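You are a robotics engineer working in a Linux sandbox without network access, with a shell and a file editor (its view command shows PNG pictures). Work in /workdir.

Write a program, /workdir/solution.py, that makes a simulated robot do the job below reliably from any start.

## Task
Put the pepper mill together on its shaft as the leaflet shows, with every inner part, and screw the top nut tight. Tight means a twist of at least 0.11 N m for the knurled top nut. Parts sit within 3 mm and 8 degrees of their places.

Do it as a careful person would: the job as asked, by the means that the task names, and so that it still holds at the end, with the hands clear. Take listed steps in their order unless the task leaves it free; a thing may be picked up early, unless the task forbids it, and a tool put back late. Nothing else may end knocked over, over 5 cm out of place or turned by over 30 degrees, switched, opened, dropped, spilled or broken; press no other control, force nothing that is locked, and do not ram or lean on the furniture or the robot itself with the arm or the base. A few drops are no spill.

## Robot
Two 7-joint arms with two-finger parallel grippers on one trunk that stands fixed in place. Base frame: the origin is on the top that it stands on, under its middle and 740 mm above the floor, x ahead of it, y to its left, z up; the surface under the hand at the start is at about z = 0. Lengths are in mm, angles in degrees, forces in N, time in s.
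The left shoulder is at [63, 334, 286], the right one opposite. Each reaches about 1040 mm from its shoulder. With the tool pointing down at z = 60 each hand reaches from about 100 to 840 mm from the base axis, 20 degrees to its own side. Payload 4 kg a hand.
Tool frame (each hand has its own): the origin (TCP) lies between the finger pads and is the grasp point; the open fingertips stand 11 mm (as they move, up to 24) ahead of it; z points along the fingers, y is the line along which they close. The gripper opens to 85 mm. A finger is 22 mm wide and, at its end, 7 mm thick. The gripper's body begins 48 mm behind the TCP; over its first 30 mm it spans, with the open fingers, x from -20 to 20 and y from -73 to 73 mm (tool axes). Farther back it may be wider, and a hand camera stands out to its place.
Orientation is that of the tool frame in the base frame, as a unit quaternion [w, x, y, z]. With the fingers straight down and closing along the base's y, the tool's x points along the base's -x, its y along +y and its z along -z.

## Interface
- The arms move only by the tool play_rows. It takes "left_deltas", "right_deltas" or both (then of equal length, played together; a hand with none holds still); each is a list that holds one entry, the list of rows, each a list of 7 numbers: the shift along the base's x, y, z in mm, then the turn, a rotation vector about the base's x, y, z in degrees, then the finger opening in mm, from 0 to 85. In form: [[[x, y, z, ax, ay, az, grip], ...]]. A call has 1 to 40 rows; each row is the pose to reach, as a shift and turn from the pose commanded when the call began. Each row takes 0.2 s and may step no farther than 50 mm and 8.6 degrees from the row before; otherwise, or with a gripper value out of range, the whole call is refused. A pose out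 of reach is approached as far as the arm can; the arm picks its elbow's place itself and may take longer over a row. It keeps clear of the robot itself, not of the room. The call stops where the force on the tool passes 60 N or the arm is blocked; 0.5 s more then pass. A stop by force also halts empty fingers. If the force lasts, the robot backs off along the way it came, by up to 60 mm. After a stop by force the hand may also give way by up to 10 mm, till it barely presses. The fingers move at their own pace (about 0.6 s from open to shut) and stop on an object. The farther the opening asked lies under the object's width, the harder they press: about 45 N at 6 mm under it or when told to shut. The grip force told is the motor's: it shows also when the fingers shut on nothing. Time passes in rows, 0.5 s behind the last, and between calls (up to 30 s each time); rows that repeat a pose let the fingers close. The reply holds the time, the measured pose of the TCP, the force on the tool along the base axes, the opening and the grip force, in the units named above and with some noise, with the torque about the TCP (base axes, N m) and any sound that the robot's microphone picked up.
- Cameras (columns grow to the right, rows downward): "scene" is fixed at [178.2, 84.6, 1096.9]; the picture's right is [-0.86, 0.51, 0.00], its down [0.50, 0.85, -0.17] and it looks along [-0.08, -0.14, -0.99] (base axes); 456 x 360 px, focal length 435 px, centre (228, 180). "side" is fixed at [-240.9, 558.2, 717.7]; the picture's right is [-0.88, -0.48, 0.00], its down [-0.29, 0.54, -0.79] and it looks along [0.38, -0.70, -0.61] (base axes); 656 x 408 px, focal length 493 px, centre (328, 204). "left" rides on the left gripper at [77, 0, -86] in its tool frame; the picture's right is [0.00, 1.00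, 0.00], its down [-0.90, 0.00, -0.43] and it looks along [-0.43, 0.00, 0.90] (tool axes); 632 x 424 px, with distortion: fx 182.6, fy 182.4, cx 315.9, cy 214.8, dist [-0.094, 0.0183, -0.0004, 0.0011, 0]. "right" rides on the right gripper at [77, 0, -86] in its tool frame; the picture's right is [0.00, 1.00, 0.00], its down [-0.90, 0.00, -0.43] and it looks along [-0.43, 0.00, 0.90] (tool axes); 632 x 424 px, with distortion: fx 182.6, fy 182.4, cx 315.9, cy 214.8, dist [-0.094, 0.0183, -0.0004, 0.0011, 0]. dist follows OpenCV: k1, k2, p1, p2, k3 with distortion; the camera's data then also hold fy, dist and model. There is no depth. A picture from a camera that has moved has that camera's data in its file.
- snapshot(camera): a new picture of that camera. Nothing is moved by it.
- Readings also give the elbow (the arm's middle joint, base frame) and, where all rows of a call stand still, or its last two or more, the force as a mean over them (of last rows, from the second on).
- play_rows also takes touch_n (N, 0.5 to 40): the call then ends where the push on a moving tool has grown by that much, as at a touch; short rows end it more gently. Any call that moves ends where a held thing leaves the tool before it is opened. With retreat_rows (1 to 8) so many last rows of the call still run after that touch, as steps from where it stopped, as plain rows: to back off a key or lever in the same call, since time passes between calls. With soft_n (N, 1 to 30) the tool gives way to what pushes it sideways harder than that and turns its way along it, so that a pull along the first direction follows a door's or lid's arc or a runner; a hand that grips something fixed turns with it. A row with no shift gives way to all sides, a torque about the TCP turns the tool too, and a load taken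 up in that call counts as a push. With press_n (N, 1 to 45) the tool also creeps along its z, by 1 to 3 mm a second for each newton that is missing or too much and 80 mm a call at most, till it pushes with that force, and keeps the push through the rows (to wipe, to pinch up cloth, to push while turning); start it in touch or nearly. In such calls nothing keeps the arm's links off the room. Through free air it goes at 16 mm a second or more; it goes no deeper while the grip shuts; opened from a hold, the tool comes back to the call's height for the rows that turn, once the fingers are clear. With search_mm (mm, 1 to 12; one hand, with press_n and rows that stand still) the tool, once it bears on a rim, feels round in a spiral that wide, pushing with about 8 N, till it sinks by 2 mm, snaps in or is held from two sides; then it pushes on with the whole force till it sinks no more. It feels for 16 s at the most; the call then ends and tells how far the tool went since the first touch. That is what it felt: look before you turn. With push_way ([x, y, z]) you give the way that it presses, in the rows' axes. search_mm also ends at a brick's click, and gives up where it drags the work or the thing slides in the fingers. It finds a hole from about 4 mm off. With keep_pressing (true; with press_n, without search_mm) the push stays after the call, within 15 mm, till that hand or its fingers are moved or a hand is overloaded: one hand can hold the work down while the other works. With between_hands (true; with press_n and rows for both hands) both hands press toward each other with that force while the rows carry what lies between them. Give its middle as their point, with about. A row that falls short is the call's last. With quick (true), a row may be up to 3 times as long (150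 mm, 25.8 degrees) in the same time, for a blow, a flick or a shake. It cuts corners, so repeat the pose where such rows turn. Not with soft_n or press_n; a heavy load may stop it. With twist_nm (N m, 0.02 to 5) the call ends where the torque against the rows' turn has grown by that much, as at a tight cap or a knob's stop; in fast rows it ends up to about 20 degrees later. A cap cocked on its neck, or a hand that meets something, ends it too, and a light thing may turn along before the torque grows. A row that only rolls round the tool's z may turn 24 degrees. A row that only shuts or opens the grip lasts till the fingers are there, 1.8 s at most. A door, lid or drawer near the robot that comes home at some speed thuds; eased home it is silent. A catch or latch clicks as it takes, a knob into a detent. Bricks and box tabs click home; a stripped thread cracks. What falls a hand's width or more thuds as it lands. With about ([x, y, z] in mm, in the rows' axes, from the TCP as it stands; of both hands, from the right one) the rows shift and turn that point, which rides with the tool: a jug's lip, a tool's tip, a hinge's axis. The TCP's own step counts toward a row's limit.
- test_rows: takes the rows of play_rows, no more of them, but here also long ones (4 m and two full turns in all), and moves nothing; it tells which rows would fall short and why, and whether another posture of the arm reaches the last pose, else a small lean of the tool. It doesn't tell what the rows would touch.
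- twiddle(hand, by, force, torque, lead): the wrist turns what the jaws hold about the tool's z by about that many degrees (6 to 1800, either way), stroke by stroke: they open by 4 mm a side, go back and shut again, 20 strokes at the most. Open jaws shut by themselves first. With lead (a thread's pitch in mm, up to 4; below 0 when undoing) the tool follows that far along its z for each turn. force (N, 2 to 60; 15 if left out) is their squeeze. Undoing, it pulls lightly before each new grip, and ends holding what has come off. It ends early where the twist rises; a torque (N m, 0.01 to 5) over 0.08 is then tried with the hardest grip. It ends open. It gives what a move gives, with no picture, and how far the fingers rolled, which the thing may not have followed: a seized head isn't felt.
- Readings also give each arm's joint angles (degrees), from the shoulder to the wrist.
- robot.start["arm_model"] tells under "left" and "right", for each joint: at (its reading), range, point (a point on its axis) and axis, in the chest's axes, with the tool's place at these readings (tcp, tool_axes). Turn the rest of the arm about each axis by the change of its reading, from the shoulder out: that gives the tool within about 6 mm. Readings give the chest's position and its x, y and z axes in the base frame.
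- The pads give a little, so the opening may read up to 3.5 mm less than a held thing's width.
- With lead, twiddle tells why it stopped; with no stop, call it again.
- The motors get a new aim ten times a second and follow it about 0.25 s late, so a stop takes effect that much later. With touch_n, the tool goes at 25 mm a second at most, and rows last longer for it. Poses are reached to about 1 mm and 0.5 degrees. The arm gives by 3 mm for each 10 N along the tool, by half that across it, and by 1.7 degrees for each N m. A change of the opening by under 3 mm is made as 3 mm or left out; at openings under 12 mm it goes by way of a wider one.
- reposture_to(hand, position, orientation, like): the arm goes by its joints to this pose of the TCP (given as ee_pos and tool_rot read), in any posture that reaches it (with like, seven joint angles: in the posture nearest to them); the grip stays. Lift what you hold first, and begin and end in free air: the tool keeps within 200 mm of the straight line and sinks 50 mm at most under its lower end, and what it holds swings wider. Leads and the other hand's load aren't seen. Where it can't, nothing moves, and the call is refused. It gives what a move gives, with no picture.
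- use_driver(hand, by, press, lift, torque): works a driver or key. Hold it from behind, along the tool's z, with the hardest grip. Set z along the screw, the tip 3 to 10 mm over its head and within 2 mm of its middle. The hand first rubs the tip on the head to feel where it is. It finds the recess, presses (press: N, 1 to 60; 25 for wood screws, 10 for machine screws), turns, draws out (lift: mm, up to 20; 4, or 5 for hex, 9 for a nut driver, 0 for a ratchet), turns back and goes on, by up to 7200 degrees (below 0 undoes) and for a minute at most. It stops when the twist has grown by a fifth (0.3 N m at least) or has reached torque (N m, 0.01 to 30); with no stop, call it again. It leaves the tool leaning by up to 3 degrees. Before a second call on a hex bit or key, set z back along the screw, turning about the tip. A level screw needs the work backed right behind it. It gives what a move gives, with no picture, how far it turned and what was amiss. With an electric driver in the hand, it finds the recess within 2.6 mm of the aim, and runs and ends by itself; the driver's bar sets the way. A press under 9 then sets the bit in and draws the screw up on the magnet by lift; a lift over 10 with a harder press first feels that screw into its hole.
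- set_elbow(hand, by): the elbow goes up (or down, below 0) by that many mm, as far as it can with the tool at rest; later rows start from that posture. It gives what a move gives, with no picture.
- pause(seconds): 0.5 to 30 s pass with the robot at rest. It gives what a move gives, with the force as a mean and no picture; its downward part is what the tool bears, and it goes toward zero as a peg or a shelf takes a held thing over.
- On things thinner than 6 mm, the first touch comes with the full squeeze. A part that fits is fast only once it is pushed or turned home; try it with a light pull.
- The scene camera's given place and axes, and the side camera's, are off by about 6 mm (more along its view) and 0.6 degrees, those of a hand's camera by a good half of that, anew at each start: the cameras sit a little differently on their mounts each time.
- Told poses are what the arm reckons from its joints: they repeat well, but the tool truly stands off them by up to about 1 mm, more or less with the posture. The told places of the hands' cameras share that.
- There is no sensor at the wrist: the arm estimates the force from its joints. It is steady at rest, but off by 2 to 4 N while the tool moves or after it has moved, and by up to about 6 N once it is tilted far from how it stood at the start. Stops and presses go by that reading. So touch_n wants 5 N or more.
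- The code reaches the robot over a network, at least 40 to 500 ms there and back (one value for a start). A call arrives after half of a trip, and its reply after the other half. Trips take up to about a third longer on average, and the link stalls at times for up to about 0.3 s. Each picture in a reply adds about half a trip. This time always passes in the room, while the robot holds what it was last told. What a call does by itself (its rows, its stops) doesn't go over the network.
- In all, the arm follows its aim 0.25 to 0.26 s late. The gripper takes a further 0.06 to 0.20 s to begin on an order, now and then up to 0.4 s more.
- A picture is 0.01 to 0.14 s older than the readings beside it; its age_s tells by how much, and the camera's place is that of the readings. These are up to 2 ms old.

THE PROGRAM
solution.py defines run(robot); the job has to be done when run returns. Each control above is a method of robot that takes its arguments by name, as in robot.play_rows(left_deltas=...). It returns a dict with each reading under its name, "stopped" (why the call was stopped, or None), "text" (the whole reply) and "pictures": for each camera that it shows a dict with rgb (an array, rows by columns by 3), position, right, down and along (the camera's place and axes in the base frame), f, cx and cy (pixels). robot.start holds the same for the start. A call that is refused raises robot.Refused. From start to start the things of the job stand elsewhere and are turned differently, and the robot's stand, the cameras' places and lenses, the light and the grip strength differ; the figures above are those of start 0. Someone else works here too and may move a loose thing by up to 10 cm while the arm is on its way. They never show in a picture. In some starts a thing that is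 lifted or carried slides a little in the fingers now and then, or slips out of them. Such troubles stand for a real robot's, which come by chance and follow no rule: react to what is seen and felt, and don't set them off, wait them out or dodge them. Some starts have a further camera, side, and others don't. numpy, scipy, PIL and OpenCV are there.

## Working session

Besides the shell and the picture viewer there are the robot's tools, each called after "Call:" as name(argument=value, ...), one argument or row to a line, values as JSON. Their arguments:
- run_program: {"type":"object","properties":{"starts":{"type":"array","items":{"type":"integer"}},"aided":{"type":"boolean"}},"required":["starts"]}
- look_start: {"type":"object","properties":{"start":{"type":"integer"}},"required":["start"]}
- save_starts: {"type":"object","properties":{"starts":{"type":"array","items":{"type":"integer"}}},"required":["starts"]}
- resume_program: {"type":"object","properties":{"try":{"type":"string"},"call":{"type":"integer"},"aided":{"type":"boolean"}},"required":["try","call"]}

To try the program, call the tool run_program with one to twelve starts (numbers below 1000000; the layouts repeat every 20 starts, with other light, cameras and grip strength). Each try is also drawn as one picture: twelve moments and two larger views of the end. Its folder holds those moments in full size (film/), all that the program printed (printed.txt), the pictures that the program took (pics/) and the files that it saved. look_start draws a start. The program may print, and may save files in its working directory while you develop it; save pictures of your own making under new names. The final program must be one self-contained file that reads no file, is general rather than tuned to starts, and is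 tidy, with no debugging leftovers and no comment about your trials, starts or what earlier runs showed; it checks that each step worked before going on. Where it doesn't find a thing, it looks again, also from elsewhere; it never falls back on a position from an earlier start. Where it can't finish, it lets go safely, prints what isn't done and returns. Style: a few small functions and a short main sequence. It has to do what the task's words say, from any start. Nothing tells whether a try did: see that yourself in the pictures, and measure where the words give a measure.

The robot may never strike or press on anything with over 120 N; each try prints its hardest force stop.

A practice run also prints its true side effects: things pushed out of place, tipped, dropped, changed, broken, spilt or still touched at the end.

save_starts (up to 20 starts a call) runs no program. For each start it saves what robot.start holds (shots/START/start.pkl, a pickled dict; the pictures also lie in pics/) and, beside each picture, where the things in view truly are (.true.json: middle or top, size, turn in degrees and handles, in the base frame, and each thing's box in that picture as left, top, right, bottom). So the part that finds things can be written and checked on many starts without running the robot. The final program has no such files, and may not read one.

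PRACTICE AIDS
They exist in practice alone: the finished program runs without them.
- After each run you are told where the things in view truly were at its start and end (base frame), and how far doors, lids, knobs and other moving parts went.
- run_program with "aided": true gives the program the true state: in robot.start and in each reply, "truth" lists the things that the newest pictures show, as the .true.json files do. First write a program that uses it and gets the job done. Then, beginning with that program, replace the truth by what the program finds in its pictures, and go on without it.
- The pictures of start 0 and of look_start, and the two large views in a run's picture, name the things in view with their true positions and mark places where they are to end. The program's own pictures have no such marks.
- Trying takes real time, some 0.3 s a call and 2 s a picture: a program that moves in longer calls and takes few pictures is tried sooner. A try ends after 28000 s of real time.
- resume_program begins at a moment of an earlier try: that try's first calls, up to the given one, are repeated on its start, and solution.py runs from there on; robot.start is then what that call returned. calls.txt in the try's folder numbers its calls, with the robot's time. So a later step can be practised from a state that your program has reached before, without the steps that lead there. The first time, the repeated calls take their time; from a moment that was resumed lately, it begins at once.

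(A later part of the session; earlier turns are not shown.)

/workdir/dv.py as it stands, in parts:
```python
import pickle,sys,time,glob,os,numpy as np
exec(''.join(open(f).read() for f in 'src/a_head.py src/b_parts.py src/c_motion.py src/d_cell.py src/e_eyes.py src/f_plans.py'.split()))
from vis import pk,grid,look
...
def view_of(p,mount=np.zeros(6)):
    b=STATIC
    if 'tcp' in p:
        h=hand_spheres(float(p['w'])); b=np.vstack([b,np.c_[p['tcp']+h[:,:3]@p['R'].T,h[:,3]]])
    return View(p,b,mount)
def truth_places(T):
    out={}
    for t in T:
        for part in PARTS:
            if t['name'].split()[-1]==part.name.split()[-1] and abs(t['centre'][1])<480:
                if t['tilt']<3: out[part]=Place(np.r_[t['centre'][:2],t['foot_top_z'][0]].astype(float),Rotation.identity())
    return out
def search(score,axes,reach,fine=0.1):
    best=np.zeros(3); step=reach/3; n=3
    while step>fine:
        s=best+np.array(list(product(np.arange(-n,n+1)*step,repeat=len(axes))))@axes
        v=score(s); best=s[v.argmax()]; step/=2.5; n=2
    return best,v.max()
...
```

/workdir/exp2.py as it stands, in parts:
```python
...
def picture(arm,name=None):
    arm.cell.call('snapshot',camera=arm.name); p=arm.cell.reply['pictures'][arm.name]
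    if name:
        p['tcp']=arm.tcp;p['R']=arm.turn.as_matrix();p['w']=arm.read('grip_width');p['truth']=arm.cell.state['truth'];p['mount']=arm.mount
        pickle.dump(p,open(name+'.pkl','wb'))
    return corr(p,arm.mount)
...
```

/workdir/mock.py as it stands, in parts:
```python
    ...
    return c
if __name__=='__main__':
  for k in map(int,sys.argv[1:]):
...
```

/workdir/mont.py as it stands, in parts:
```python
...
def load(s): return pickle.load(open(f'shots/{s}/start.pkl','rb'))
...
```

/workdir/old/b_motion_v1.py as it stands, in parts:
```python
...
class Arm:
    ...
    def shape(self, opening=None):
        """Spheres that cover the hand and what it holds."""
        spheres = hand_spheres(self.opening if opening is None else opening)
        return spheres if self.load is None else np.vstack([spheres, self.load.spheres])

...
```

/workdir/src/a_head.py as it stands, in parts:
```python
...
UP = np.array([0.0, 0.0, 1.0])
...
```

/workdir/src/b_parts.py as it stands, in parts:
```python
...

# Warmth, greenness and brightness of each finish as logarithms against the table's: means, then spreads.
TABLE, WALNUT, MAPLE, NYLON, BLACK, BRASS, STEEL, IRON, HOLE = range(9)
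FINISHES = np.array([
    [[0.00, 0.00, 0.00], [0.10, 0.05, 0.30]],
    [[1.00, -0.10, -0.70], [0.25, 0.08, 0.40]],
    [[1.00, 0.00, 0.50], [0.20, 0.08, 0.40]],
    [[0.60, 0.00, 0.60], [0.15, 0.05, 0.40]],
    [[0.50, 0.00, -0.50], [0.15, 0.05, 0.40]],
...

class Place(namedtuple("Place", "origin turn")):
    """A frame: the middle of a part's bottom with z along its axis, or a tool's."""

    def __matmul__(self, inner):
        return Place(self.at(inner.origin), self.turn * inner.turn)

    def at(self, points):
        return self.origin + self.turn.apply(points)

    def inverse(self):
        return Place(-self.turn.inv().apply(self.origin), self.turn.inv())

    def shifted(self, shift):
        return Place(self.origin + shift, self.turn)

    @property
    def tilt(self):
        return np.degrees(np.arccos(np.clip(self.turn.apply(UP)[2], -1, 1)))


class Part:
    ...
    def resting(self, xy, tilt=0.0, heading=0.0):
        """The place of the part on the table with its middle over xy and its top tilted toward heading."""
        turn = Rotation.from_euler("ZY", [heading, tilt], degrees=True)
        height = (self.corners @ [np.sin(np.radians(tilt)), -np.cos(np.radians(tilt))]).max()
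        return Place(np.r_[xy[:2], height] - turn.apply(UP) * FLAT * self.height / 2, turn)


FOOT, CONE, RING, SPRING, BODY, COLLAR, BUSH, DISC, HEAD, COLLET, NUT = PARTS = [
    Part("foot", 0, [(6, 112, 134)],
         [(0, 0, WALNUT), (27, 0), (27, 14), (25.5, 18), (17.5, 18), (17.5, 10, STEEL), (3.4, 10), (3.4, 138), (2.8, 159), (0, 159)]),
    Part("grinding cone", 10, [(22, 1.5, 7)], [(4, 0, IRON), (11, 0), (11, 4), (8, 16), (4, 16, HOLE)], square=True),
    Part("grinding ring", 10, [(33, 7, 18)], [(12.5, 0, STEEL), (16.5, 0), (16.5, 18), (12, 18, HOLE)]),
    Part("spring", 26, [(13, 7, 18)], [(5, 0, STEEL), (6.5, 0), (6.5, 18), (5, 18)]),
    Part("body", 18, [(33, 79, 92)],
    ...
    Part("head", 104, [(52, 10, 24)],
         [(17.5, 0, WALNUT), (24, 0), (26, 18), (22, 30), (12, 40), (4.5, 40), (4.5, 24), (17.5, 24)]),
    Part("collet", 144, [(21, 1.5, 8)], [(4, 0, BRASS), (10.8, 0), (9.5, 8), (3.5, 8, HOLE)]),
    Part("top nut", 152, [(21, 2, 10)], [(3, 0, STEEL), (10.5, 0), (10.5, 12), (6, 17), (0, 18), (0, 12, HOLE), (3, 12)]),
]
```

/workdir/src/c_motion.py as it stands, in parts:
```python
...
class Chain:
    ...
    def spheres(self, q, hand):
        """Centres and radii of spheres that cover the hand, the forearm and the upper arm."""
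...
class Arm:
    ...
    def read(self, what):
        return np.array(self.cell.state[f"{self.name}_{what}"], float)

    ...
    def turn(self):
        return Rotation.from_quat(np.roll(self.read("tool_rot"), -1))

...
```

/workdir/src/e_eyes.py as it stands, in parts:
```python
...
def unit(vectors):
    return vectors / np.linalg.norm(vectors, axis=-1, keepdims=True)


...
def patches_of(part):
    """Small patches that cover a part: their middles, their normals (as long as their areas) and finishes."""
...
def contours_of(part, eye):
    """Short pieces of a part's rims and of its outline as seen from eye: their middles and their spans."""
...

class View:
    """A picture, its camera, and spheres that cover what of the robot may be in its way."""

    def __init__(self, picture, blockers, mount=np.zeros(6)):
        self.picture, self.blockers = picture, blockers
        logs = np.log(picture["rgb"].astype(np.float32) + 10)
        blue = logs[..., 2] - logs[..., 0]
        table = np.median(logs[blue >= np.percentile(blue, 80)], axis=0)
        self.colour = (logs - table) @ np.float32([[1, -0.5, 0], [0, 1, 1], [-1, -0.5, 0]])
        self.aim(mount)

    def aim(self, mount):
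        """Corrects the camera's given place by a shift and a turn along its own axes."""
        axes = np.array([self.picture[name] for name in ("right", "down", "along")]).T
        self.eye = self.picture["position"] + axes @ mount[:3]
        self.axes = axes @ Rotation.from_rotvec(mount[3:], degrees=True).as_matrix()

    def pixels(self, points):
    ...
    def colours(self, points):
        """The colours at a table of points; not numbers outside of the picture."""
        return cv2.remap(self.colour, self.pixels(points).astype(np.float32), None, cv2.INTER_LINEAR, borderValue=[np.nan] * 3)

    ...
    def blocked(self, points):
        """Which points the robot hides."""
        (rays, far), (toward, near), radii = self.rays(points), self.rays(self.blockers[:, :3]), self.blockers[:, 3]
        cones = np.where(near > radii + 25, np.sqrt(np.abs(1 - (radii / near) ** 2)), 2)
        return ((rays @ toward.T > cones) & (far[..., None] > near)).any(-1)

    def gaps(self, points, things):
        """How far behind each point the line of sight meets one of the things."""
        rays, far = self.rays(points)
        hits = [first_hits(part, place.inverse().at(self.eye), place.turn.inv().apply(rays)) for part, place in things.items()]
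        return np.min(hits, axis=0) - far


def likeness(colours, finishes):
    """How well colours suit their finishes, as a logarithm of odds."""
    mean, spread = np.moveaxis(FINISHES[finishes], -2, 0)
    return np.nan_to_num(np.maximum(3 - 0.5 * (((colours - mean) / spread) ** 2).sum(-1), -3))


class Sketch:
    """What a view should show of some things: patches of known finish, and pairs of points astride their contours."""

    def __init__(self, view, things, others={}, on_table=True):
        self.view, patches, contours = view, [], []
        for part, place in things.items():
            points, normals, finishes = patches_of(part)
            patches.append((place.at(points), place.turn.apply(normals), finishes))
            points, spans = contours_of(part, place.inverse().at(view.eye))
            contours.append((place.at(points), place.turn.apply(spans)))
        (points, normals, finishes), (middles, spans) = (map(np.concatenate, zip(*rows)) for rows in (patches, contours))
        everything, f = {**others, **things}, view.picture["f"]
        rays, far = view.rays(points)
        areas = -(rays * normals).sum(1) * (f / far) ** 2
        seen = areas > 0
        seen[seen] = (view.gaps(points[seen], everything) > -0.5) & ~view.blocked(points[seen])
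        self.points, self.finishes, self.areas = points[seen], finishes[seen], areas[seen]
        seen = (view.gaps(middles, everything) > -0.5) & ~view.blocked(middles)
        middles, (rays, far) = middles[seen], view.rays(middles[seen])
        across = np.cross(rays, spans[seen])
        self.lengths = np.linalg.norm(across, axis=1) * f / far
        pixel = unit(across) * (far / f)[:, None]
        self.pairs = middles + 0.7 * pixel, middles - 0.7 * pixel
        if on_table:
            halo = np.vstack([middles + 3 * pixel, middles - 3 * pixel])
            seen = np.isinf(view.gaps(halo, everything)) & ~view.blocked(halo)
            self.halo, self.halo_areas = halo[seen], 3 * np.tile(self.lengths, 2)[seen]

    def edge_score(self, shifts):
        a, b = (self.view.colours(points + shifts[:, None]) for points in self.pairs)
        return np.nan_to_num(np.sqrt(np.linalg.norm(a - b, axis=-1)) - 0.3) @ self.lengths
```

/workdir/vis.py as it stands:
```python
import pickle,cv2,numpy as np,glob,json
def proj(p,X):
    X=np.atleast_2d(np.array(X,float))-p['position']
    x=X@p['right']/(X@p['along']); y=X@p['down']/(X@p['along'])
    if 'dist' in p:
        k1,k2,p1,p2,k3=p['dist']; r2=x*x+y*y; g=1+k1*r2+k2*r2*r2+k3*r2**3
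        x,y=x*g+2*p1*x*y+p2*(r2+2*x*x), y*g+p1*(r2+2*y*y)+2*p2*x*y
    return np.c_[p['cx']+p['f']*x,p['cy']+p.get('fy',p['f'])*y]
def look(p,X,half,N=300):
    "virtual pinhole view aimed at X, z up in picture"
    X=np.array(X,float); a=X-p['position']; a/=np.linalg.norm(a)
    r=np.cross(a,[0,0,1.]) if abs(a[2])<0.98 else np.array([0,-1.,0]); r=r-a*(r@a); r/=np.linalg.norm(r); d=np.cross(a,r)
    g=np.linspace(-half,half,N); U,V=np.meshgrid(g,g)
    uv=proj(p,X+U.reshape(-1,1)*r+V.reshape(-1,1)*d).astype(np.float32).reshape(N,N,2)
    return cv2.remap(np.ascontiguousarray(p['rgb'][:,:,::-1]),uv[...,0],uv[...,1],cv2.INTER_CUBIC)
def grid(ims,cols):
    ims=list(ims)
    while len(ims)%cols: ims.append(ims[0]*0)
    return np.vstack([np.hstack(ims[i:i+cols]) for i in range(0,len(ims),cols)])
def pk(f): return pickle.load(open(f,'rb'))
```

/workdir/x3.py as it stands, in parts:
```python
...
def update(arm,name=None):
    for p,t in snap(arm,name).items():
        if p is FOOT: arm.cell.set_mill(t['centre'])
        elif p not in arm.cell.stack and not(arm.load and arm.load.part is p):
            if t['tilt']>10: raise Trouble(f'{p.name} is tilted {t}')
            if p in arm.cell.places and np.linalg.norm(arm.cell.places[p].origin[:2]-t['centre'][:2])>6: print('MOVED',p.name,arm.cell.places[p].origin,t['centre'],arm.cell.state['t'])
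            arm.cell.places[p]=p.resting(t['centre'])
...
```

View /workdir/v/a.png

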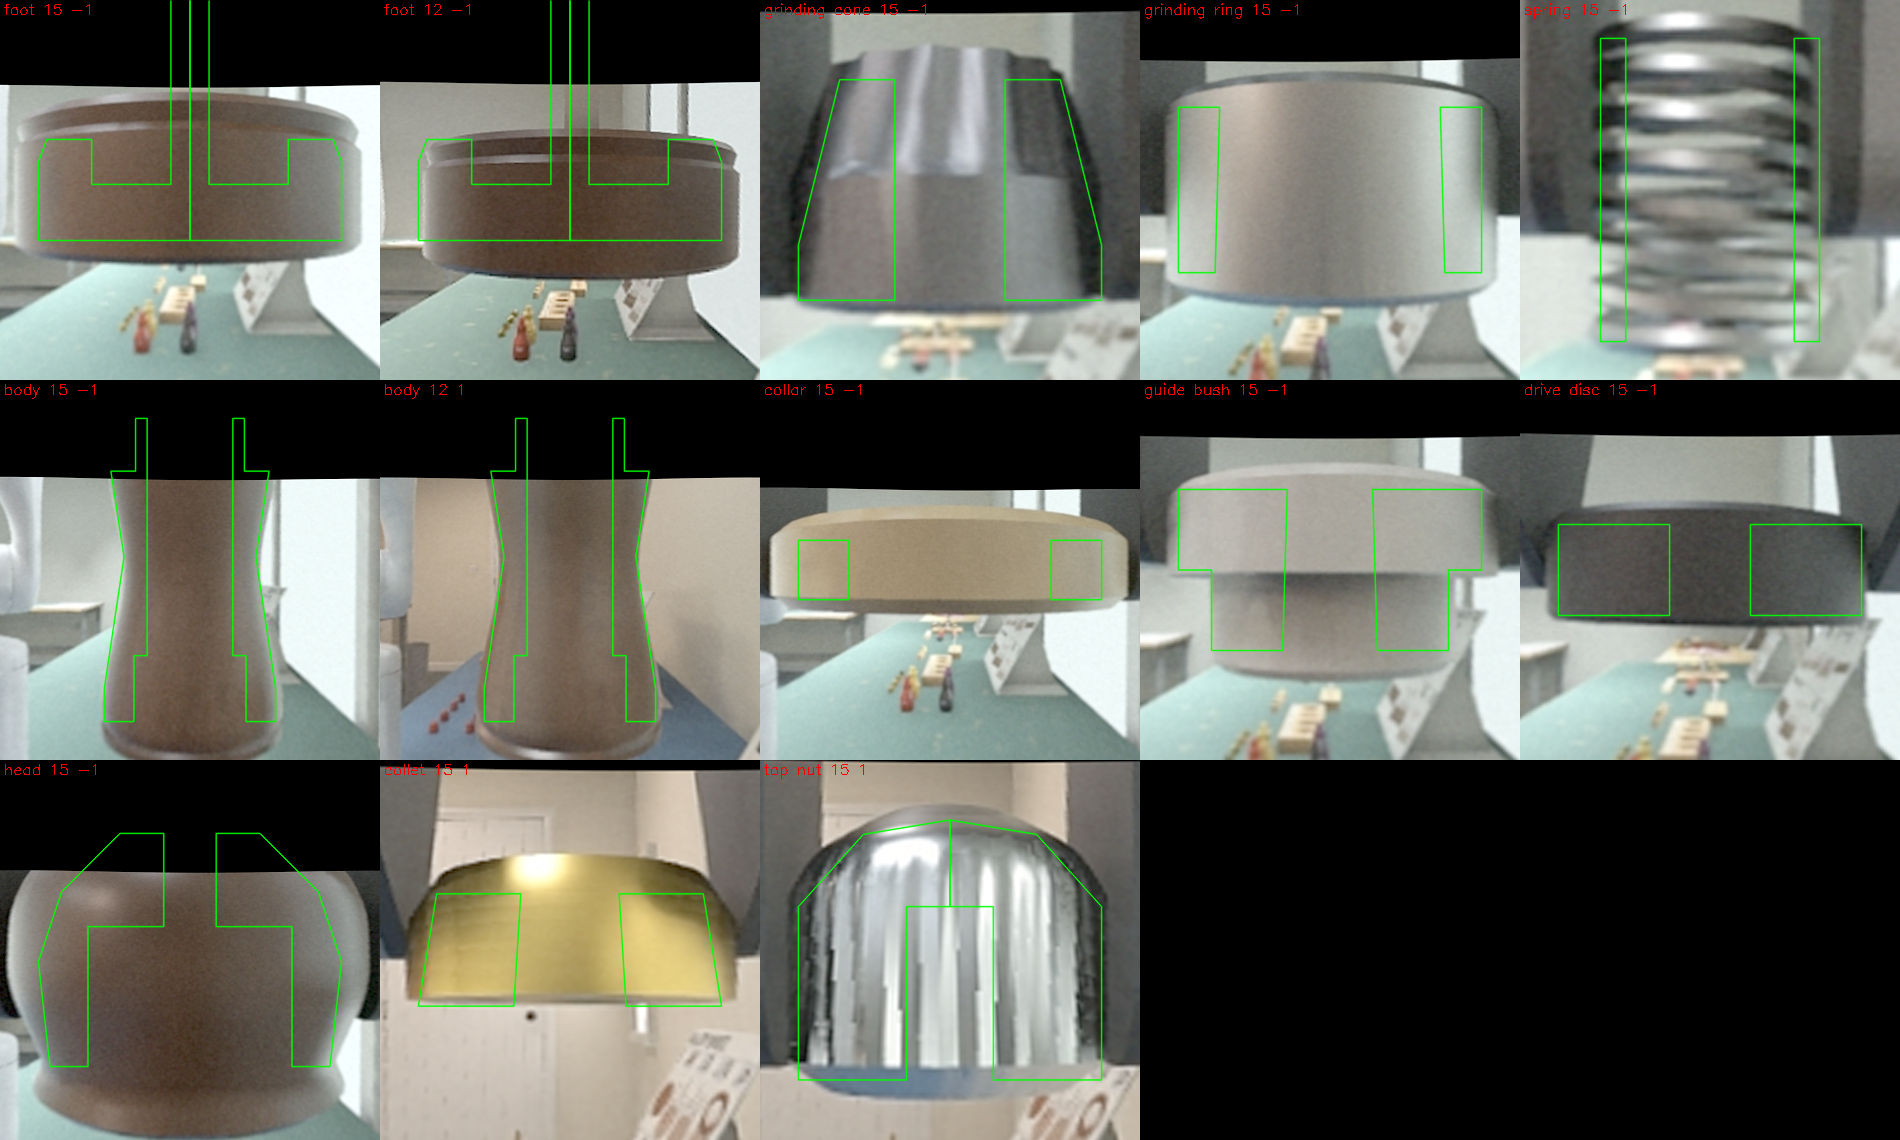

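```bash
cd /workdir; python3 - <<'EOF'
s=open('src/b_parts.py').read()
s=s.replace("[(4, 0, IRON), (11, 0), (11, 4), (8, 16), (4, 16, HOLE)]","[(4, 0, IRON), (11, 0), (10, 8), (8, 16), (4, 16, HOLE)]")
s=s.replace("[(17.5, 0, WALNUT), (24, 0), (26, 18), (22, 30), (12, 40), (4.5, 40), (4.5, 24), (17.5, 24)]","[(17.5, 0, WALNUT), (23, 0), (23, 6), (26, 19), (22, 32), (12, 39), (4.5, 40), (4.5, 26), (17.5, 26)]")
s=s.replace("[(4, 0, BRASS), (10.8, 0), (9.5, 8), (3.5, 8, HOLE)]","[(4, 0, BRASS), (10.5, 0), (10.5, 4), (9.2, 8), (3.5, 8, HOLE)]")
s=s.replace("(10.5, 12), (6, 17)","(10.5, 13), (6.5, 17)")
open('src/b_parts.py','w').write(s)
s=open('src/e_eyes.py').read()
s=s[:s.index('def likeness')]+'''def likeness(colours, finishes):
    """How well colours suit their finishes, as a logarithm of odds."""
    mean, spread = np.moveaxis(FINISHES[finishes], -2, 0)
    return np.nan_to_num(np.maximum(3 - 0.5 * (((colours - mean) / spread) ** 2).sum(-1), -3))


class Sketch:
    """What a view should show of some things: patches of known finish, and pairs of points astride their contours."""

    def __init__(self, view, things, others={}, on_table=True):
        self.view, patches, contours = view, [], []
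        for part, place in things.items():
            points, normals, finishes = patches_of(part)
            patches.append((place.at(points), place.turn.apply(normals), finishes))
            points, spans = contours_of(part, place.inverse().at(view.eye))
            contours.append((place.at(points), place.turn.apply(spans)))
        (points, normals, finishes), (middles, spans) = (map(np.concatenate, zip(*rows)) for rows in (patches, contours))
        everything, f = {**others, **things}, view.picture["f"]
        rays, far = view.rays(points)
        areas = -(rays * normals).sum(1) * (f / far) ** 2
        seen = areas > 0
        seen[seen] = (view.gaps(points[seen], everything) > -0.5) & ~view.blocked(points[seen])
        self.points, self.finishes, self.areas = points[seen], finishes[seen], areas[seen]
        seen = (view.gaps(middles, everything) > -0.5) & ~view.blocked(middles)
        middles, (rays, far) = middles[seen], view.rays(middles[seen])
        across = np.cross(rays, spans[seen])
        self.lengths = np.linalg.norm(across, axis=1) * f / far
        pixel = unit(across) * (far / f)[:, None]
        self.pairs = middles + 0.7 * pixel, middles - 0.7 * pixel
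        halo = np.vstack([middles + 2.5 * pixel, middles - 2.5 * pixel])
        seen = np.isinf(view.gaps(halo, everything)) & ~view.blocked(halo) & on_table
        self.halo, self.halo_areas = halo[seen], 3 * np.tile(self.lengths, 2)[seen]

    def edge_score(self, shifts):
        if not len(self.lengths): return np.zeros(len(shifts))
        a, b = (self.view.colours(points + shifts[:, None]) for points in self.pairs)
        return np.nan_to_num(np.sqrt(np.linalg.norm(a - b, axis=-1)) - 0.3) @ self.lengths

    def colour_score(self, shifts):
        if not len(self.points): return np.zeros(len(shifts))
        c = self.view.colours(self.points + shifts[:, None])
        s = (likeness(c, self.finishes) - np.maximum(likeness(c, TABLE), 0)) @ self.areas
        if len(self.halo):
            c = self.view.colours(self.halo + shifts[:, None])
            s = s + np.minimum(likeness(c, TABLE), 0) @ self.halo_areas
        return s
'''
open('src/e_eyes.py','w').write(s)
EOF
cat > c1.py <<'EOF'
from dv import *
XY=np.eye(3)[:2]
def fit1(v,part,pl,reach,others={},kc=1,ke=10):
    s=Sketch(v,{part:pl},others); f=lambda d:kc*s.colour_score(d)+ke*s.edge_score(d)
    d,sc=search(f,XY,reach); return pl.shifted(d),sc,s
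def ba(views,obs,T,free=True):
    parts=list(T)
    def res(x):
        for v in views: v.aim(x[:6])
        r=[w*(v.pixels(np.r_[x[6+2*parts.index(p):][:2],z])-uv) for v,p,z,uv,w in obs]
        return np.r_[np.ravel(r)/0.2,x[:3]/4,x[3:6]/0.5]
    x0=np.r_[np.zeros(6),np.ravel([T[p].origin[:2] for p in parts])]
    s=least_squares(res,x0,loss='soft_l1',diff_step=None,jac=lambda x:np.array([(res(x+0.05*e)-res(x-0.05*e))/0.1 for e in np.eye(len(x))]).T); res(s.x)
    return s.x[:6],{p:p.resting(s.x[6+2*k:8+2*k]) for k,p in enumerate(parts)},s.fun[:-6].reshape(-1,2)*0.2
if __name__=='__main__':
  out=[]
  for st in (8,14,16,3):
    for arm in ('left','right'):
        P=[pk(f) for f in sorted(glob.glob(f'runs/010_start{st}/sv_{arm}*.pkl'))]
        if len(P)<3: continue
        T={}
        for p in P: T.update(truth_places(p['truth']))
        views=[view_of(p) for p in P]; E=T
        for reach in (18,4,2):
            obs=[]
            for v in views:
                for part in E:
                    z=min(part.height,18) if part is not BODY else 60
                    ray,far=v.rays(E[part].origin); uv=v.pixels(E[part].origin)
                    if ray[2]>-0.65 or not(15<uv[0]<617 and 15<uv[1]<330) or v.blocked(E[part].at(part.spheres[:,:3])).mean()>0.05: continue
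                    pl,sc,s=fit1(v,part,E[part],reach,{q:E[q] for q in (FOOT,BODY,HEAD) if q in E and q is not part})
                    obs.append((v,part,z,v.pixels(pl.origin+z*UP),1))
            m,E2,r=ba(views,obs,E); E=E2
        print(st,arm,m,len(obs),'median px',np.median(np.abs(r)),'big',[(o[1].name[-5:],x.round(1)) for o,x in zip(obs,r) if np.abs(x).max()>0.7])
        print('    ',{p.name[-5:]:tuple((E[p].origin-T[p].origin)[:2].round(1).tolist()) for p in E})
        out+=[(st,arm,v.picture,m,part.name,E[part].origin) for v,part,*_ in obs]
  pickle.dump(out,open('v/obs010.pk','wb'))
EOF
time python3 c1.py
```

```text
8 left [ 4.97 -0.09  3.53 -0.13 -0.27  0.11] 35 median px 0.08251953125 big []
     {'foot': (0.0, 1.4), ' cone': (0.3, 1.2), ' ring': (0.7, 1.6), 'pring': (0.2, 1.7), 'body': (0.8, 1.4), 'ollar': (0.2, 1.7), ' bush': (0.9, 1.8), ' disc': (0.5, 1.4), 'head': (0.5, 1.9), 'ollet': (1.2, 2.2), 'p nut': (0.1, -4.1)}
8 right [-3.66 -1.57 -1.92  0.57  0.22 -0.41] 43 median px 0.1221466064453125 big [('p nut', array([-0.9, -0.4])), ('p nut', array([ 1. , -0.9])), ('ollar', array([-0.9,  0.1])), ('p nut', array([-0.6, -2. ])), (' ring', array([ 0.4, -1.2])), ('p nut', array([2.1, 0.1]))]
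     {'foot': (-0.0, 0.1), ' cone': (-20.4, 20.8), ' ring': (1.7, 0.6), 'pring': (0.1, 0.7), 'body': (0.6, -0.2), 'ollar': (0.8, -0.0), ' bush': (0.5, 0.0), ' disc': (0.6, 0.1), 'head': (0.8, 1.0), 'ollet': (1.1, 0.2), 'p nut': (-0.3, -0.2)}
14 left [ 0.54  1.75  5.31 -0.16  0.12 -0.3 ] 37 median px 0.1530914306640625 big [('p nut', array([ 0.5, -1.2])), (' ring', array([-1.3, -0.8])), ('p nut', array([ 0.3, -0.7])), (' ring', array([ 0.8, -0.9])), (' ring', array([-0.7, -0. ])), (' ring', array([-0.2,  1.1]))]
     {'foot': (0.2, -0.2), ' cone': (0.4, 1.6), ' ring': (-0.4, 1.3), 'pring': (-2.1, 0.3), 'body': (-11.7, 3.0), 'ollar': (-0.4, 1.3), ' bush': (0.3, -0.7), ' disc': (-0.5, 0.5), 'head': (0.3, 0.2), 'ollet': (0.3, -0.3), 'p nut': (1.6, -2.9)}
14 right [ 2.18  0.2  -5.73 -0.09  0.19  0.02] 40 median px 0.090667724609375 big [('p nut', array([-0.1, -1.7])), ('pring', array([0.8, 0.6])), ('p nut', array([ 1.5, -0.9])), ('p nut', array([ 0.1, -1.3]))]
     {'foot': (0.7, 0.7), ' cone': (0.7, 1.4), ' ring': (0.2, 0.6), 'pring': (-0.4, 1.6), 'body': (-0.0, 0.9), 'ollar': (-0.4, 0.3), ' bush': (0.4, 0.3), ' disc': (-0.0, 1.1), 'head': (0.2, 1.1), 'ollet': (0.2, -0.0), 'p nut': (2.5, 0.4)}
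16 left [-1.55 -0.08  3.33 -0.01 -0.02  0.46] 47 median px 0.1266021728515625 big [('ollet', array([-1. ,  0.8])), ('p nut', array([ 0.5, -0.7])), ('p nut', array([0.6, 2.3])), ('p nut', array([-0.8,  0.8])), ('body', array([ 0.3, -0.8])), ('p nut', array([-1.4,  1.1]))]
     {'foot': (-0.1, 0.9), ' cone': (0.1, 1.2), ' ring': (0.2, 1.1), 'pring': (-0.1, 1.3), 'body': (-0.2, 1.4), 'ollar': (0.5, 2.0), ' bush': (0.2, 1.1), ' disc': (-0.0, 1.3), 'head': (0.2, 1.6), 'ollet': (0.4, 1.1), 'p nut': (0.3, 2.9)}
16 right [2.17 0.1  2.14 0.44 0.31 0.25] 21 median px 0.0327301025390625 big []
     {'foot': (0.0, 0.2), ' cone': (-9.6, -3.9), ' ring': (-0.4, 0.0), 'pring': (-1.0, 1.2), 'body': (-0.7, 0.7), 'ollar': (0.3, 0.6), ' bush': (0.1, 0.8), ' disc': (-2.3, 2.1), 'head': (-0.2, 1.3), 'ollet': (-0.5, 0.7), 'p nut': (0.0, 4.5)}
3 left [ 0.17 -0.74 -2.25  0.31 -0.05 -0.33] 38 median px 0.118011474609375 big [('p nut', array([ 1. , -0.9])), (' ring', array([ 1.1, -0.2])), ('pring', array([ 0.7, -0.1])), (' disc', array([ 0.8, -0. ])), ('pring', array([-1.2,  0. ]))]
     {'foot': (-0.9, -1.5), ' cone': (-1.2, -1.0), ' ring': (-1.2, -0.9), 'pring': (-0.9, -1.5), 'body': (-0.4, -0.1), 'ollar': (-0.3, -0.2), ' bush': (-0.8, -1.2), ' disc': (-1.2, -1.1), 'head': (-1.2, -0.7), 'ollet': (-1.6, -0.9), 'p nut': (-3.3, -5.8)}
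3 right [-1.84  1.56  0.74 -0.16  0.27 -0.28] 38 median px 0.09572601318359375 big [('p nut', array([-1.1, -0.4])), ('p nut', array([ 1.9, -0.4])), ('p nut', array([-0.4, -2.8])), ('p nut', array([-0.9, -0. ])), ('p nut', array([2.1, 2.8]))]
     {'foot': (-0.7, 0.0), ' cone': (-0.6, -0.3), ' ring': (-0.3, -0.6), 'pring': (-0.1, -0.7), 'body': (0.2, 0.5), 'ollar': (-0.5, -1.3), ' bush': (0.3, -0.2), ' disc': (-0.2, 0.1), 'head': (-0.3, -0.1), 'ollet': (-0.2, -0.3), 'p nut': (-1.9, 1.9)}
real	0m23.743s
user	0m23.767s
sys	0m0.132s
```

```bash
cd /workdir; cat > t.py <<'EOF'
from dv import *
O=pickle.load(open('v/obs010.pk','rb')); by={p.name:p for p in PARTS}
stats={}; ims={}
for st,arm,p,m,name,o in O:
    part=by[name]; v=view_of(p,m); pl=part.resting(o); s=Sketch(v,{part:pl})
    c=v.colours(s.points[None])[0]; z=s.points[:,2]; r=np.hypot(*(s.points-o)[:,:2].T)
    top=z>part.height-(0.1 if part not in (NUT,HEAD) else 4.9)
    for f in set(s.finishes):
        for k in (0,1):
            sel=(s.finishes==f)&(top==k)
            if sel.any(): stats.setdefault((name,int(f),'top' if k else 'side'),[]).append(np.c_[c[sel],s.areas[sel]])
    h=v.colours(s.halo[None])[0]; stats.setdefault(('halo',0,str(st)+arm),[]).append(np.c_[h,s.halo_areas])
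    if part in (NUT,CONE,SPRING,DISC,RING): ims.setdefault(name,[]).append((np.linalg.norm(v.eye-o),look(dict(p,position=v.eye,right=v.axes[:,0],down=v.axes[:,1],along=v.axes[:,2]),o+8*UP,26,90)))
for k in sorted(stats):
    a=np.vstack(stats[k]); a=a[~np.isnan(a).any(1)]; w=a[:,3]; mu=w@a[:,:3]/w.sum(); sd=np.sqrt(w@(a[:,:3]-mu)**2/w.sum())
    print(k,mu,sd,round(w.sum()))
cv2.imwrite('v/a.png',grid([im for n in ims for im in ([x[1] for x in ims[n]]*2)[:20]],20))
EOF
python3 t.py
```

```text
('body', 1, 'side') [ 0.79 -0.09 -0.85] [0.26 0.03 0.42] 23687
('body', 1, 'top') [ 0.77 -0.07 -0.31] [0.18 0.02 0.26] 2502
('collar', 2, 'side') [ 0.69  0.01 -0.07] [0.15 0.02 0.27] 2567
('collar', 2, 'top') [0.76 0.01 0.47] [0.08 0.02 0.17] 6701
('collet', 5, 'side') [ 0.86  0.11 -0.34] [0.28 0.08 0.4 ] 773
('collet', 5, 'top') [1.08 0.13 0.27] [0.21 0.06 0.32] 1300
('collet', 8, 'side') [ 1.54  0.27 -0.22] [0.37 0.14 0.48] 142
('collet', 8, 'top') [1.23 0.18 0.15] [0.27 0.09 0.25] 2
('drive disc', 4, 'side') [ 0.16 -0.03 -0.73] [0.12 0.02 0.26] 587
('drive disc', 4, 'top') [ 0.42 -0.04 -0.44] [0.11 0.01 0.17] 3487
('drive disc', 8, 'side') [ 0.44 -0.04 -0.94] [0.1  0.02 0.33] 163
('drive disc', 8, 'top') [ 0.41 -0.04 -0.68] [0.04 0.02 0.13] 2
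('foot', 1, 'side') [ 0.68 -0.07 -0.42] [0.2  0.02 0.34] 10871
('foot', 6, 'side') [ 0.38 -0.03  0.06] [0.17 0.02 0.35] 9512
('foot', 6, 'top') [ 0.45 -0.02  0.36] [0.08 0.01 0.25] 232
('grinding cone', 7, 'side') [ 0.23 -0.03 -0.46] [0.12 0.02 0.22] 934
('grinding cone', 7, 'top') [ 0.42 -0.04  0.05] [0.07 0.01 0.24] 575
('grinding cone', 8, 'side') [ 0.49 -0.04 -0.52] [0.08 0.02 0.55] 157
('grinding cone', 8, 'top') [ 0.46 -0.05  0.04] [0.06 0.01 0.27] 2
('grinding ring', 6, 'side') [ 0.2  -0.01 -0.31] [0.16 0.02 0.3 ] 1808
('grinding ring', 6, 'top') [ 0.45 -0.03  0.37] [0.07 0.01 0.24] 2477
('grinding ring', 8, 'side') [ 0.37 -0.02 -0.47] [0.14 0.02 0.41] 1382
('grinding ring', 8, 'top') [ 0.49 -0.03  0.23] [0.06 0.01 0.27] 9
('guide bush', 3, 'side') [ 0.43 -0.03  0.19] [0.08 0.01 0.25] 1086
('guide bush', 3, 'top') [ 0.48 -0.04  0.67] [0.04 0.01 0.14] 4707
('guide bush', 8, 'side') [ 0.52 -0.02  0.02] [0.06 0.02 0.32] 321
('guide bush', 8, 'top') [ 0.5  -0.03  0.42] [0.06 0.01 0.18] 6
('halo', 0, '14left') [ 0.13 -0.01 -0.15] [0.16 0.02 0.23] 10371
('halo', 0, '14right') [ 0.09 -0.01 -0.18] [0.2  0.03 0.31] 9850
('halo', 0, '16left') [ 0.09 -0.01 -0.2 ] [0.19 0.02 0.38] 12167
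('halo', 0, '16right') [ 0.08 -0.01  0.01] [0.09 0.01 0.23] 7028
('halo', 0, '3left') [ 0.09 -0.02 -0.19] [0.14 0.02 0.27] 10269
('halo', 0, '3right') [ 0.1  -0.01 -0.18] [0.23 0.04 0.37] 8991
('halo', 0, '8left') [ 0.1  -0.01 -0.18] [0.16 0.03 0.24] 10353
('halo', 0, '8right') [ 0.15 -0.01 -0.16] [0.22 0.04 0.32] 11704
('head', 1, 'side') [ 0.81 -0.08 -0.66] [0.2  0.02 0.26] 8211
('head', 1, 'top') [ 0.83 -0.07 -0.31] [0.13 0.02 0.22] 6622
('spring', 6, 'side') [ 0.38 -0.03 -0.04] [0.09 0.01 0.23] 1127
('spring', 6, 'top') [ 0.35 -0.03  0.03] [0.08 0.01 0.2 ] 358
('top nut', 6, 'side') [ 0.16 -0.01 -0.2 ] [0.16 0.02 0.24] 931
('top nut', 6, 'top') [ 0.39 -0.03  0.27] [0.14 0.02 0.28] 2047
```

View /workdir/v/a.png

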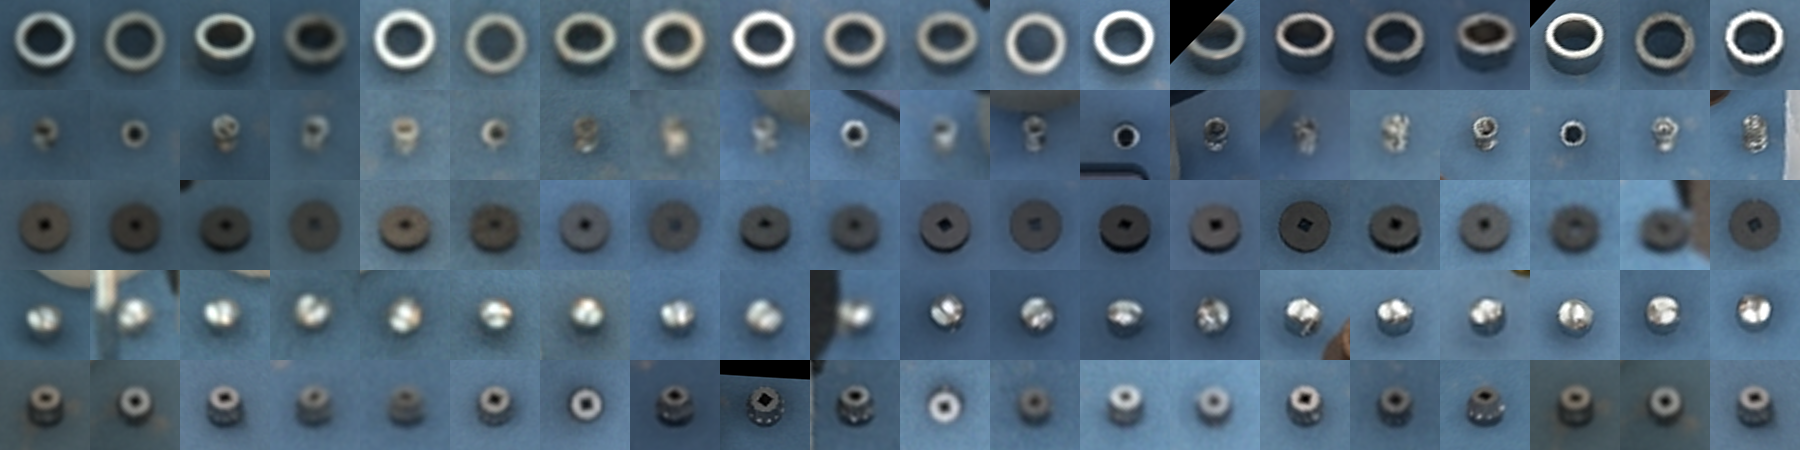

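```bash
cd /workdir; python3 - <<'EOF'
s=open('src/b_parts.py').read()
a=s.index('# Warmth'); b=s.index('class Place')
s=s[:a]+'''# Warmth, greenness and brightness of each finish, as logarithms against the table's: facing sideways, then up.
WALNUT, MAPLE, NYLON, BLACK, BRASS, STEEL, IRON, WIRE, HOLE = range(9)
FINISHES = np.float32([
    [[0.70, -0.08, -0.65], [0.72, -0.06, -0.20]],
    [[0.62, 0.02, 0.00], [0.70, 0.02, 0.55]],
    [[0.36, -0.02, 0.25], [0.42, -0.03, 0.75]],
    [[0.10, -0.02, -0.65], [0.35, -0.03, -0.35]],
    [[0.85, 0.12, -0.25], [1.00, 0.14, 0.35]],
    [[0.15, -0.01, -0.15], [0.38, -0.02, 0.45]],
    [[0.16, -0.02, -0.40], [0.35, -0.03, 0.10]],
    [[0.30, -0.02, 0.05], [0.30, -0.02, 0.15]],
    [[0.35, -0.02, -0.50], [0.35, -0.02, -0.50]]])
SPREAD = np.float32([0.13, 0.04, 0.3])


'''+s[b:]
s=s.replace('[(5, 0, STEEL), (6.5, 0), (6.5, 18), (5, 18)]','[(4.5, 0, WIRE), (6.5, 0), (6.5, 18), (4.5, 18, HOLE)]').replace('(3.5, 8, HOLE)','(3.5, 8)')
open('src/b_parts.py','w').write(s)
s=open('src/e_eyes.py').read()
s=s.replace('''        self.aim(mount)

    def aim''','''        small = cv2.resize(self.colour, None, fx=0.25, fy=0.25, interpolation=cv2.INTER_AREA)
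        tint = np.zeros_like(small)
        for _ in range(4):
            weight = np.exp(-2 * misfit(small - tint))[..., None]
            sums = cv2.GaussianBlur(np.dstack([small * weight, weight]), None, 6)
            tint = sums[..., :3] / (sums[..., 3:] + 0.02)
        self.colour -= cv2.resize(tint, logs.shape[1::-1])
        self.aim(mount)

    def aim''')
a=s.index('def likeness'); b=s.index('class Sketch')
s=s[:a]+s[b:]
s=s.replace('''class View:''','''def misfit(differences):
    """How badly colours with these differences agree."""
    return 0.5 * (differences * differences) @ SPREAD ** -2


class View:''')
s=s.replace('''        self.points, self.finishes, self.areas = points[seen], finishes[seen], areas[seen]
''','''        upward = np.clip(0.5 + rays[:, 2] - 2 * (rays * unit(normals)).sum(1) * unit(normals)[:, 2], 0, 1)
        shades = FINISHES[finishes, 0] + upward[:, None] * (FINISHES[finishes, 1] - FINISHES[finishes, 0])
        self.points, self.shades, self.areas = points[seen], np.float32(shades[seen]), areas[seen]
        self.finishes, self.upward = finishes[seen], upward[seen]
''')
a=s.index('        s = (likeness(c')
s=s[:a]+'''        s = np.nan_to_num(np.minimum(misfit(c), 4) - np.minimum(misfit(c - self.shades), 6)) @ self.areas
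        if len(self.halo):
            c = self.view.colours(self.halo + shifts[:, None])
            s = s - np.nan_to_num(np.clip(misfit(c) - 1, 0, 3)) @ self.halo_areas
        return s
'''
open('src/e_eyes.py','w').write(s)
EOF
cat > c2.py <<'EOF'
from dv import *
O=pickle.load(open('v/obs010.pk','rb')); by={p.name:p for p in PARTS}
stats={}; V={}
for st,arm,p,m,name,o in O:
    part=by[name]; v=V.get(id(p)) or V.setdefault(id(p),view_of(p,m)); pl=part.resting(o); s=Sketch(v,{part:pl})
    c=v.colours(s.points[None])[0]
    for f in set(s.finishes):
        sel=s.finishes==f
        stats.setdefault((int(f),name),[]).append(np.c_[c[sel],s.upward[sel],s.areas[sel]])
    h=v.colours(s.halo[None])[0]; stats.setdefault((10,str(st)+arm),[]).append(np.c_[h,np.random.rand(len(h)),s.halo_areas])
for k in sorted(stats):
    a=np.vstack(stats[k]); a=a[~np.isnan(a).any(1)]; w=np.sqrt(a[:,4:]); A=np.c_[1-a[:,3],a[:,3]]
    x=np.linalg.lstsq(A*w,a[:,:3]*w,rcond=None)[0]; sd=np.sqrt(a[:,4]@(a[:,:3]-A@x)**2/a[:,4].sum())
    print(k,x[0],x[1],sd,round(a[:,4].sum()))
ims=[np.clip(40*misfit(v.colour),0,255).astype(np.uint8) for v in list(V.values())[::7]]
cv2.imwrite('v/a.png',grid(ims[:6],3))
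EOF
time python3 c1.py; python3 c2.py
```

```text
8 left [ 5.22 -0.03  3.01 -0.16 -0.31  0.06] 35 median px 0.0753631591796875 big []
     {'foot': (0.1, 0.8), ' cone': (0.5, 1.2), ' ring': (0.7, 1.6), 'pring': (-0.1, 1.6), 'body': (1.1, 1.1), 'ollar': (0.3, 1.7), ' bush': (1.2, 1.6), ' disc': (0.4, 1.5), 'head': (0.6, 1.5), 'ollet': (1.4, 2.1), 'p nut': (1.1, 1.0)}
8 right [-3.52 -1.84 -2.16  0.51  0.18 -0.4 ] 43 median px 0.13007354736328125 big [('body', array([-0.8, -0.4])), ('p nut', array([-0. , -0.9])), ('p nut', array([-1.1, -0.1])), ('p nut', array([0.7, 0.1]))]
     {'foot': (-0.1, 0.2), ' cone': (-14.0, -12.5), ' ring': (1.2, 0.4), 'pring': (0.1, 0.5), 'body': (0.9, -0.3), 'ollar': (0.7, 0.1), ' bush': (0.6, 0.0), ' disc': (0.5, -0.1), 'head': (0.9, 1.3), 'ollet': (1.1, 0.4), 'p nut': (0.8, 0.4)}
14 left [ 0.47  2.43  4.87 -0.09  0.11 -0.28] 36 median px 0.1266326904296875 big [('p nut', array([-0. , -0.9])), (' ring', array([-0.1,  1.2]))]
     {'foot': (0.1, -0.7), ' cone': (0.4, 1.6), ' ring': (-0.7, 1.3), 'pring': (-1.8, 0.4), 'body': (-7.6, -21.7), 'ollar': (-0.4, 1.5), ' bush': (0.2, -0.9), ' disc': (-0.7, 0.5), 'head': (0.4, -0.2), 'ollet': (0.1, -0.6), 'p nut': (1.4, -1.4)}
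14 right [ 2.11  0.61 -5.77 -0.02  0.2   0.  ] 41 median px 0.08032989501953125 big [('p nut', array([-0.1, -1.5])), ('pring', array([-0.1,  0.8])), ('p nut', array([ 0.4, -1.1]))]
     {'foot': (0.6, 0.6), ' cone': (0.4, 1.0), ' ring': (0.1, 0.2), 'pring': (-0.1, 1.3), 'body': (0.2, 0.7), 'ollar': (-0.2, 1.3), ' bush': (0.4, 0.3), ' disc': (-0.2, 1.0), 'head': (0.4, 1.3), 'ollet': (0.2, 0.1), 'p nut': (1.7, 0.5)}
16 left [-1.76  0.12  3.4   0.03  0.    0.46] 47 median px 0.0836029052734375 big [('ollet', array([-0.9,  0.6])), ('p nut', array([0.3, 1.9])), ('p nut', array([-0.9,  0.1])), ('p nut', array([-1.3,  1.1]))]
     {'foot': (-0.1, 0.8), ' cone': (0.2, 1.2), ' ring': (0.3, 0.9), 'pring': (-0.1, 1.6), 'body': (-0.1, 1.3), 'ollar': (0.5, 2.1), ' bush': (0.3, 1.2), ' disc': (0.1, 1.2), 'head': (0.1, 1.9), 'ollet': (0.4, 1.2), 'p nut': (0.1, 2.4)}
16 right [ 2.08 -0.26  1.93  0.37  0.33  0.29] 21 median px 0.1049041748046875 big []
     {'foot': (0.1, 0.5), ' cone': (14.1, -24.5), ' ring': (-0.1, 0.1), 'pring': (-0.0, 0.5), 'body': (-0.1, 1.8), 'ollar': (0.5, 0.7), ' bush': (0.3, 0.9), ' disc': (11.2, 16.0), 'head': (-0.2, 1.8), 'ollet': (-0.2, 1.1), 'p nut': (0.2, 3.3)}
3 left [ 0.1  -1.32 -3.11  0.12 -0.04 -0.33] 38 median px 0.11490631103515625 big [(' ring', array([-0.7,  0.3])), (' ring', array([-0.9,  0.1])), ('pring', array([-1.3,  0. ]))]
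     {'foot': (-1.0, -2.2), ' cone': (-1.2, -1.0), ' ring': (-1.0, -0.8), 'pring': (-0.5, -1.0), 'body': (-0.3, -0.3), 'ollar': (-0.2, -0.3), ' bush': (-0.5, -1.6), ' disc': (-1.0, -1.1), 'head': (-0.8, -1.2), 'ollet': (-1.5, -1.1), 'p nut': (-1.9, -1.8)}
3 right [-1.82  1.98  0.61 -0.11  0.27 -0.27] 38 median px 0.0750732421875 big [('p nut', array([-0.9, -1.2]))]
     {'foot': (-0.7, 0.1), ' cone': (-0.6, -0.3), ' ring': (-0.2, -0.7), 'pring': (-0.2, -0.1), 'body': (0.3, 0.3), 'ollar': (-0.4, 0.0), ' bush': (0.3, -0.2), ' disc': (-0.3, 0.1), 'head': (-0.1, -0.2), 'ollet': (-0.2, -0.2), 'p nut': (-0.6, 0.2)}
(0, 'body') [ 0.79 -0.09 -0.96] [ 0.75 -0.07 -0.46] [0.25 0.03 0.38] 25544
(0, 'foot') [ 0.58 -0.07 -0.7 ] [ 0.74 -0.07 -0.28] [0.18 0.02 0.24] 10858
(0, 'head') [ 0.73 -0.08 -0.71] [ 0.83 -0.06 -0.3 ] [0.16 0.02 0.23] 14807
(1, 'collar') [ 0.64  0.01 -0.03] [0.71 0.02 0.49] [0.11 0.02 0.16] 9250
(2, 'guide bush') [ 0.42 -0.03  0.14] [ 0.48 -0.03  0.64] [0.06 0.01 0.17] 5788
(3, 'drive disc') [ 0.12 -0.02 -0.69] [ 0.39 -0.04 -0.41] [0.09 0.01 0.15] 4066
(4, 'collet') [ 0.94  0.13 -0.39] [1.08 0.13 0.22] [0.3  0.08 0.37] 2216
(5, 'foot') [ 0.29 -0.02 -0.15] [ 0.47 -0.03  0.26] [0.14 0.02 0.27] 9727
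(5, 'grinding ring') [ 0.16 -0.01 -0.31] [ 0.43 -0.03  0.4 ] [0.11 0.01 0.24] 4276
(5, 'top nut') [ 0.12 -0.01 -0.28] [ 0.47 -0.03  0.37] [0.11 0.02 0.23] 2986
(6, 'grinding cone') [ 0.16 -0.03 -0.42] [ 0.39 -0.04  0.1 ] [0.1  0.02 0.18] 1567
(7, 'spring') [ 0.33 -0.02 -0.01] [ 0.35 -0.02  0.04] [0.08 0.01 0.19] 1166
(8, 'drive disc') [ 0.41 -0.03 -0.92] [0. 0. 0.] [0.08 0.02 0.3 ] 165
(8, 'grinding cone') [ 0.45 -0.04 -0.47] [0. 0. 0.] [0.07 0.02 0.49] 163
(8, 'grinding ring') [ 0.34 -0.02 -0.47] [0. 0. 0.] [0.14 0.02 0.38] 1390
(8, 'guide bush') [ 0.51 -0.02 -0.01] [0. 0. 0.] [0.06 0.02 0.32] 328
(8, 'spring') [ 0.41 -0.02 -0.11] [0. 0. 0.] [0.07 0.01 0.3 ] 338
(10, '14left') [ 0.09 -0.01 -0.14] [ 0.09 -0.01 -0.14] [0.15 0.02 0.22] 10002
(10, '14right') [ 0.07 -0.   -0.17] [ 0.07 -0.   -0.18] [0.19 0.03 0.3 ] 9906
(10, '16left') [ 0.07 -0.01 -0.2 ] [ 0.07 -0.01 -0.2 ] [0.18 0.02 0.36] 12127
(10, '16right') [ 0.06 -0.01 -0.13] [ 0.06 -0.01 -0.11] [0.09 0.01 0.13] 7032
(10, '3left') [ 0.07 -0.01 -0.15] [ 0.07 -0.01 -0.14] [0.13 0.02 0.21] 10180
(10, '3right') [ 0.07 -0.01 -0.16] [ 0.09 -0.01 -0.17] [0.22 0.04 0.34] 8992
(10, '8left') [ 0.09 -0.01 -0.16] [ 0.09 -0.   -0.15] [0.15 0.02 0.24] 10323
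(10, '8right') [ 0.1  -0.   -0.16] [ 0.11 -0.   -0.15] [0.22 0.04 0.32] 11645
real	0m22.939s
user	0m22.900s
sys	0m0.143s
```

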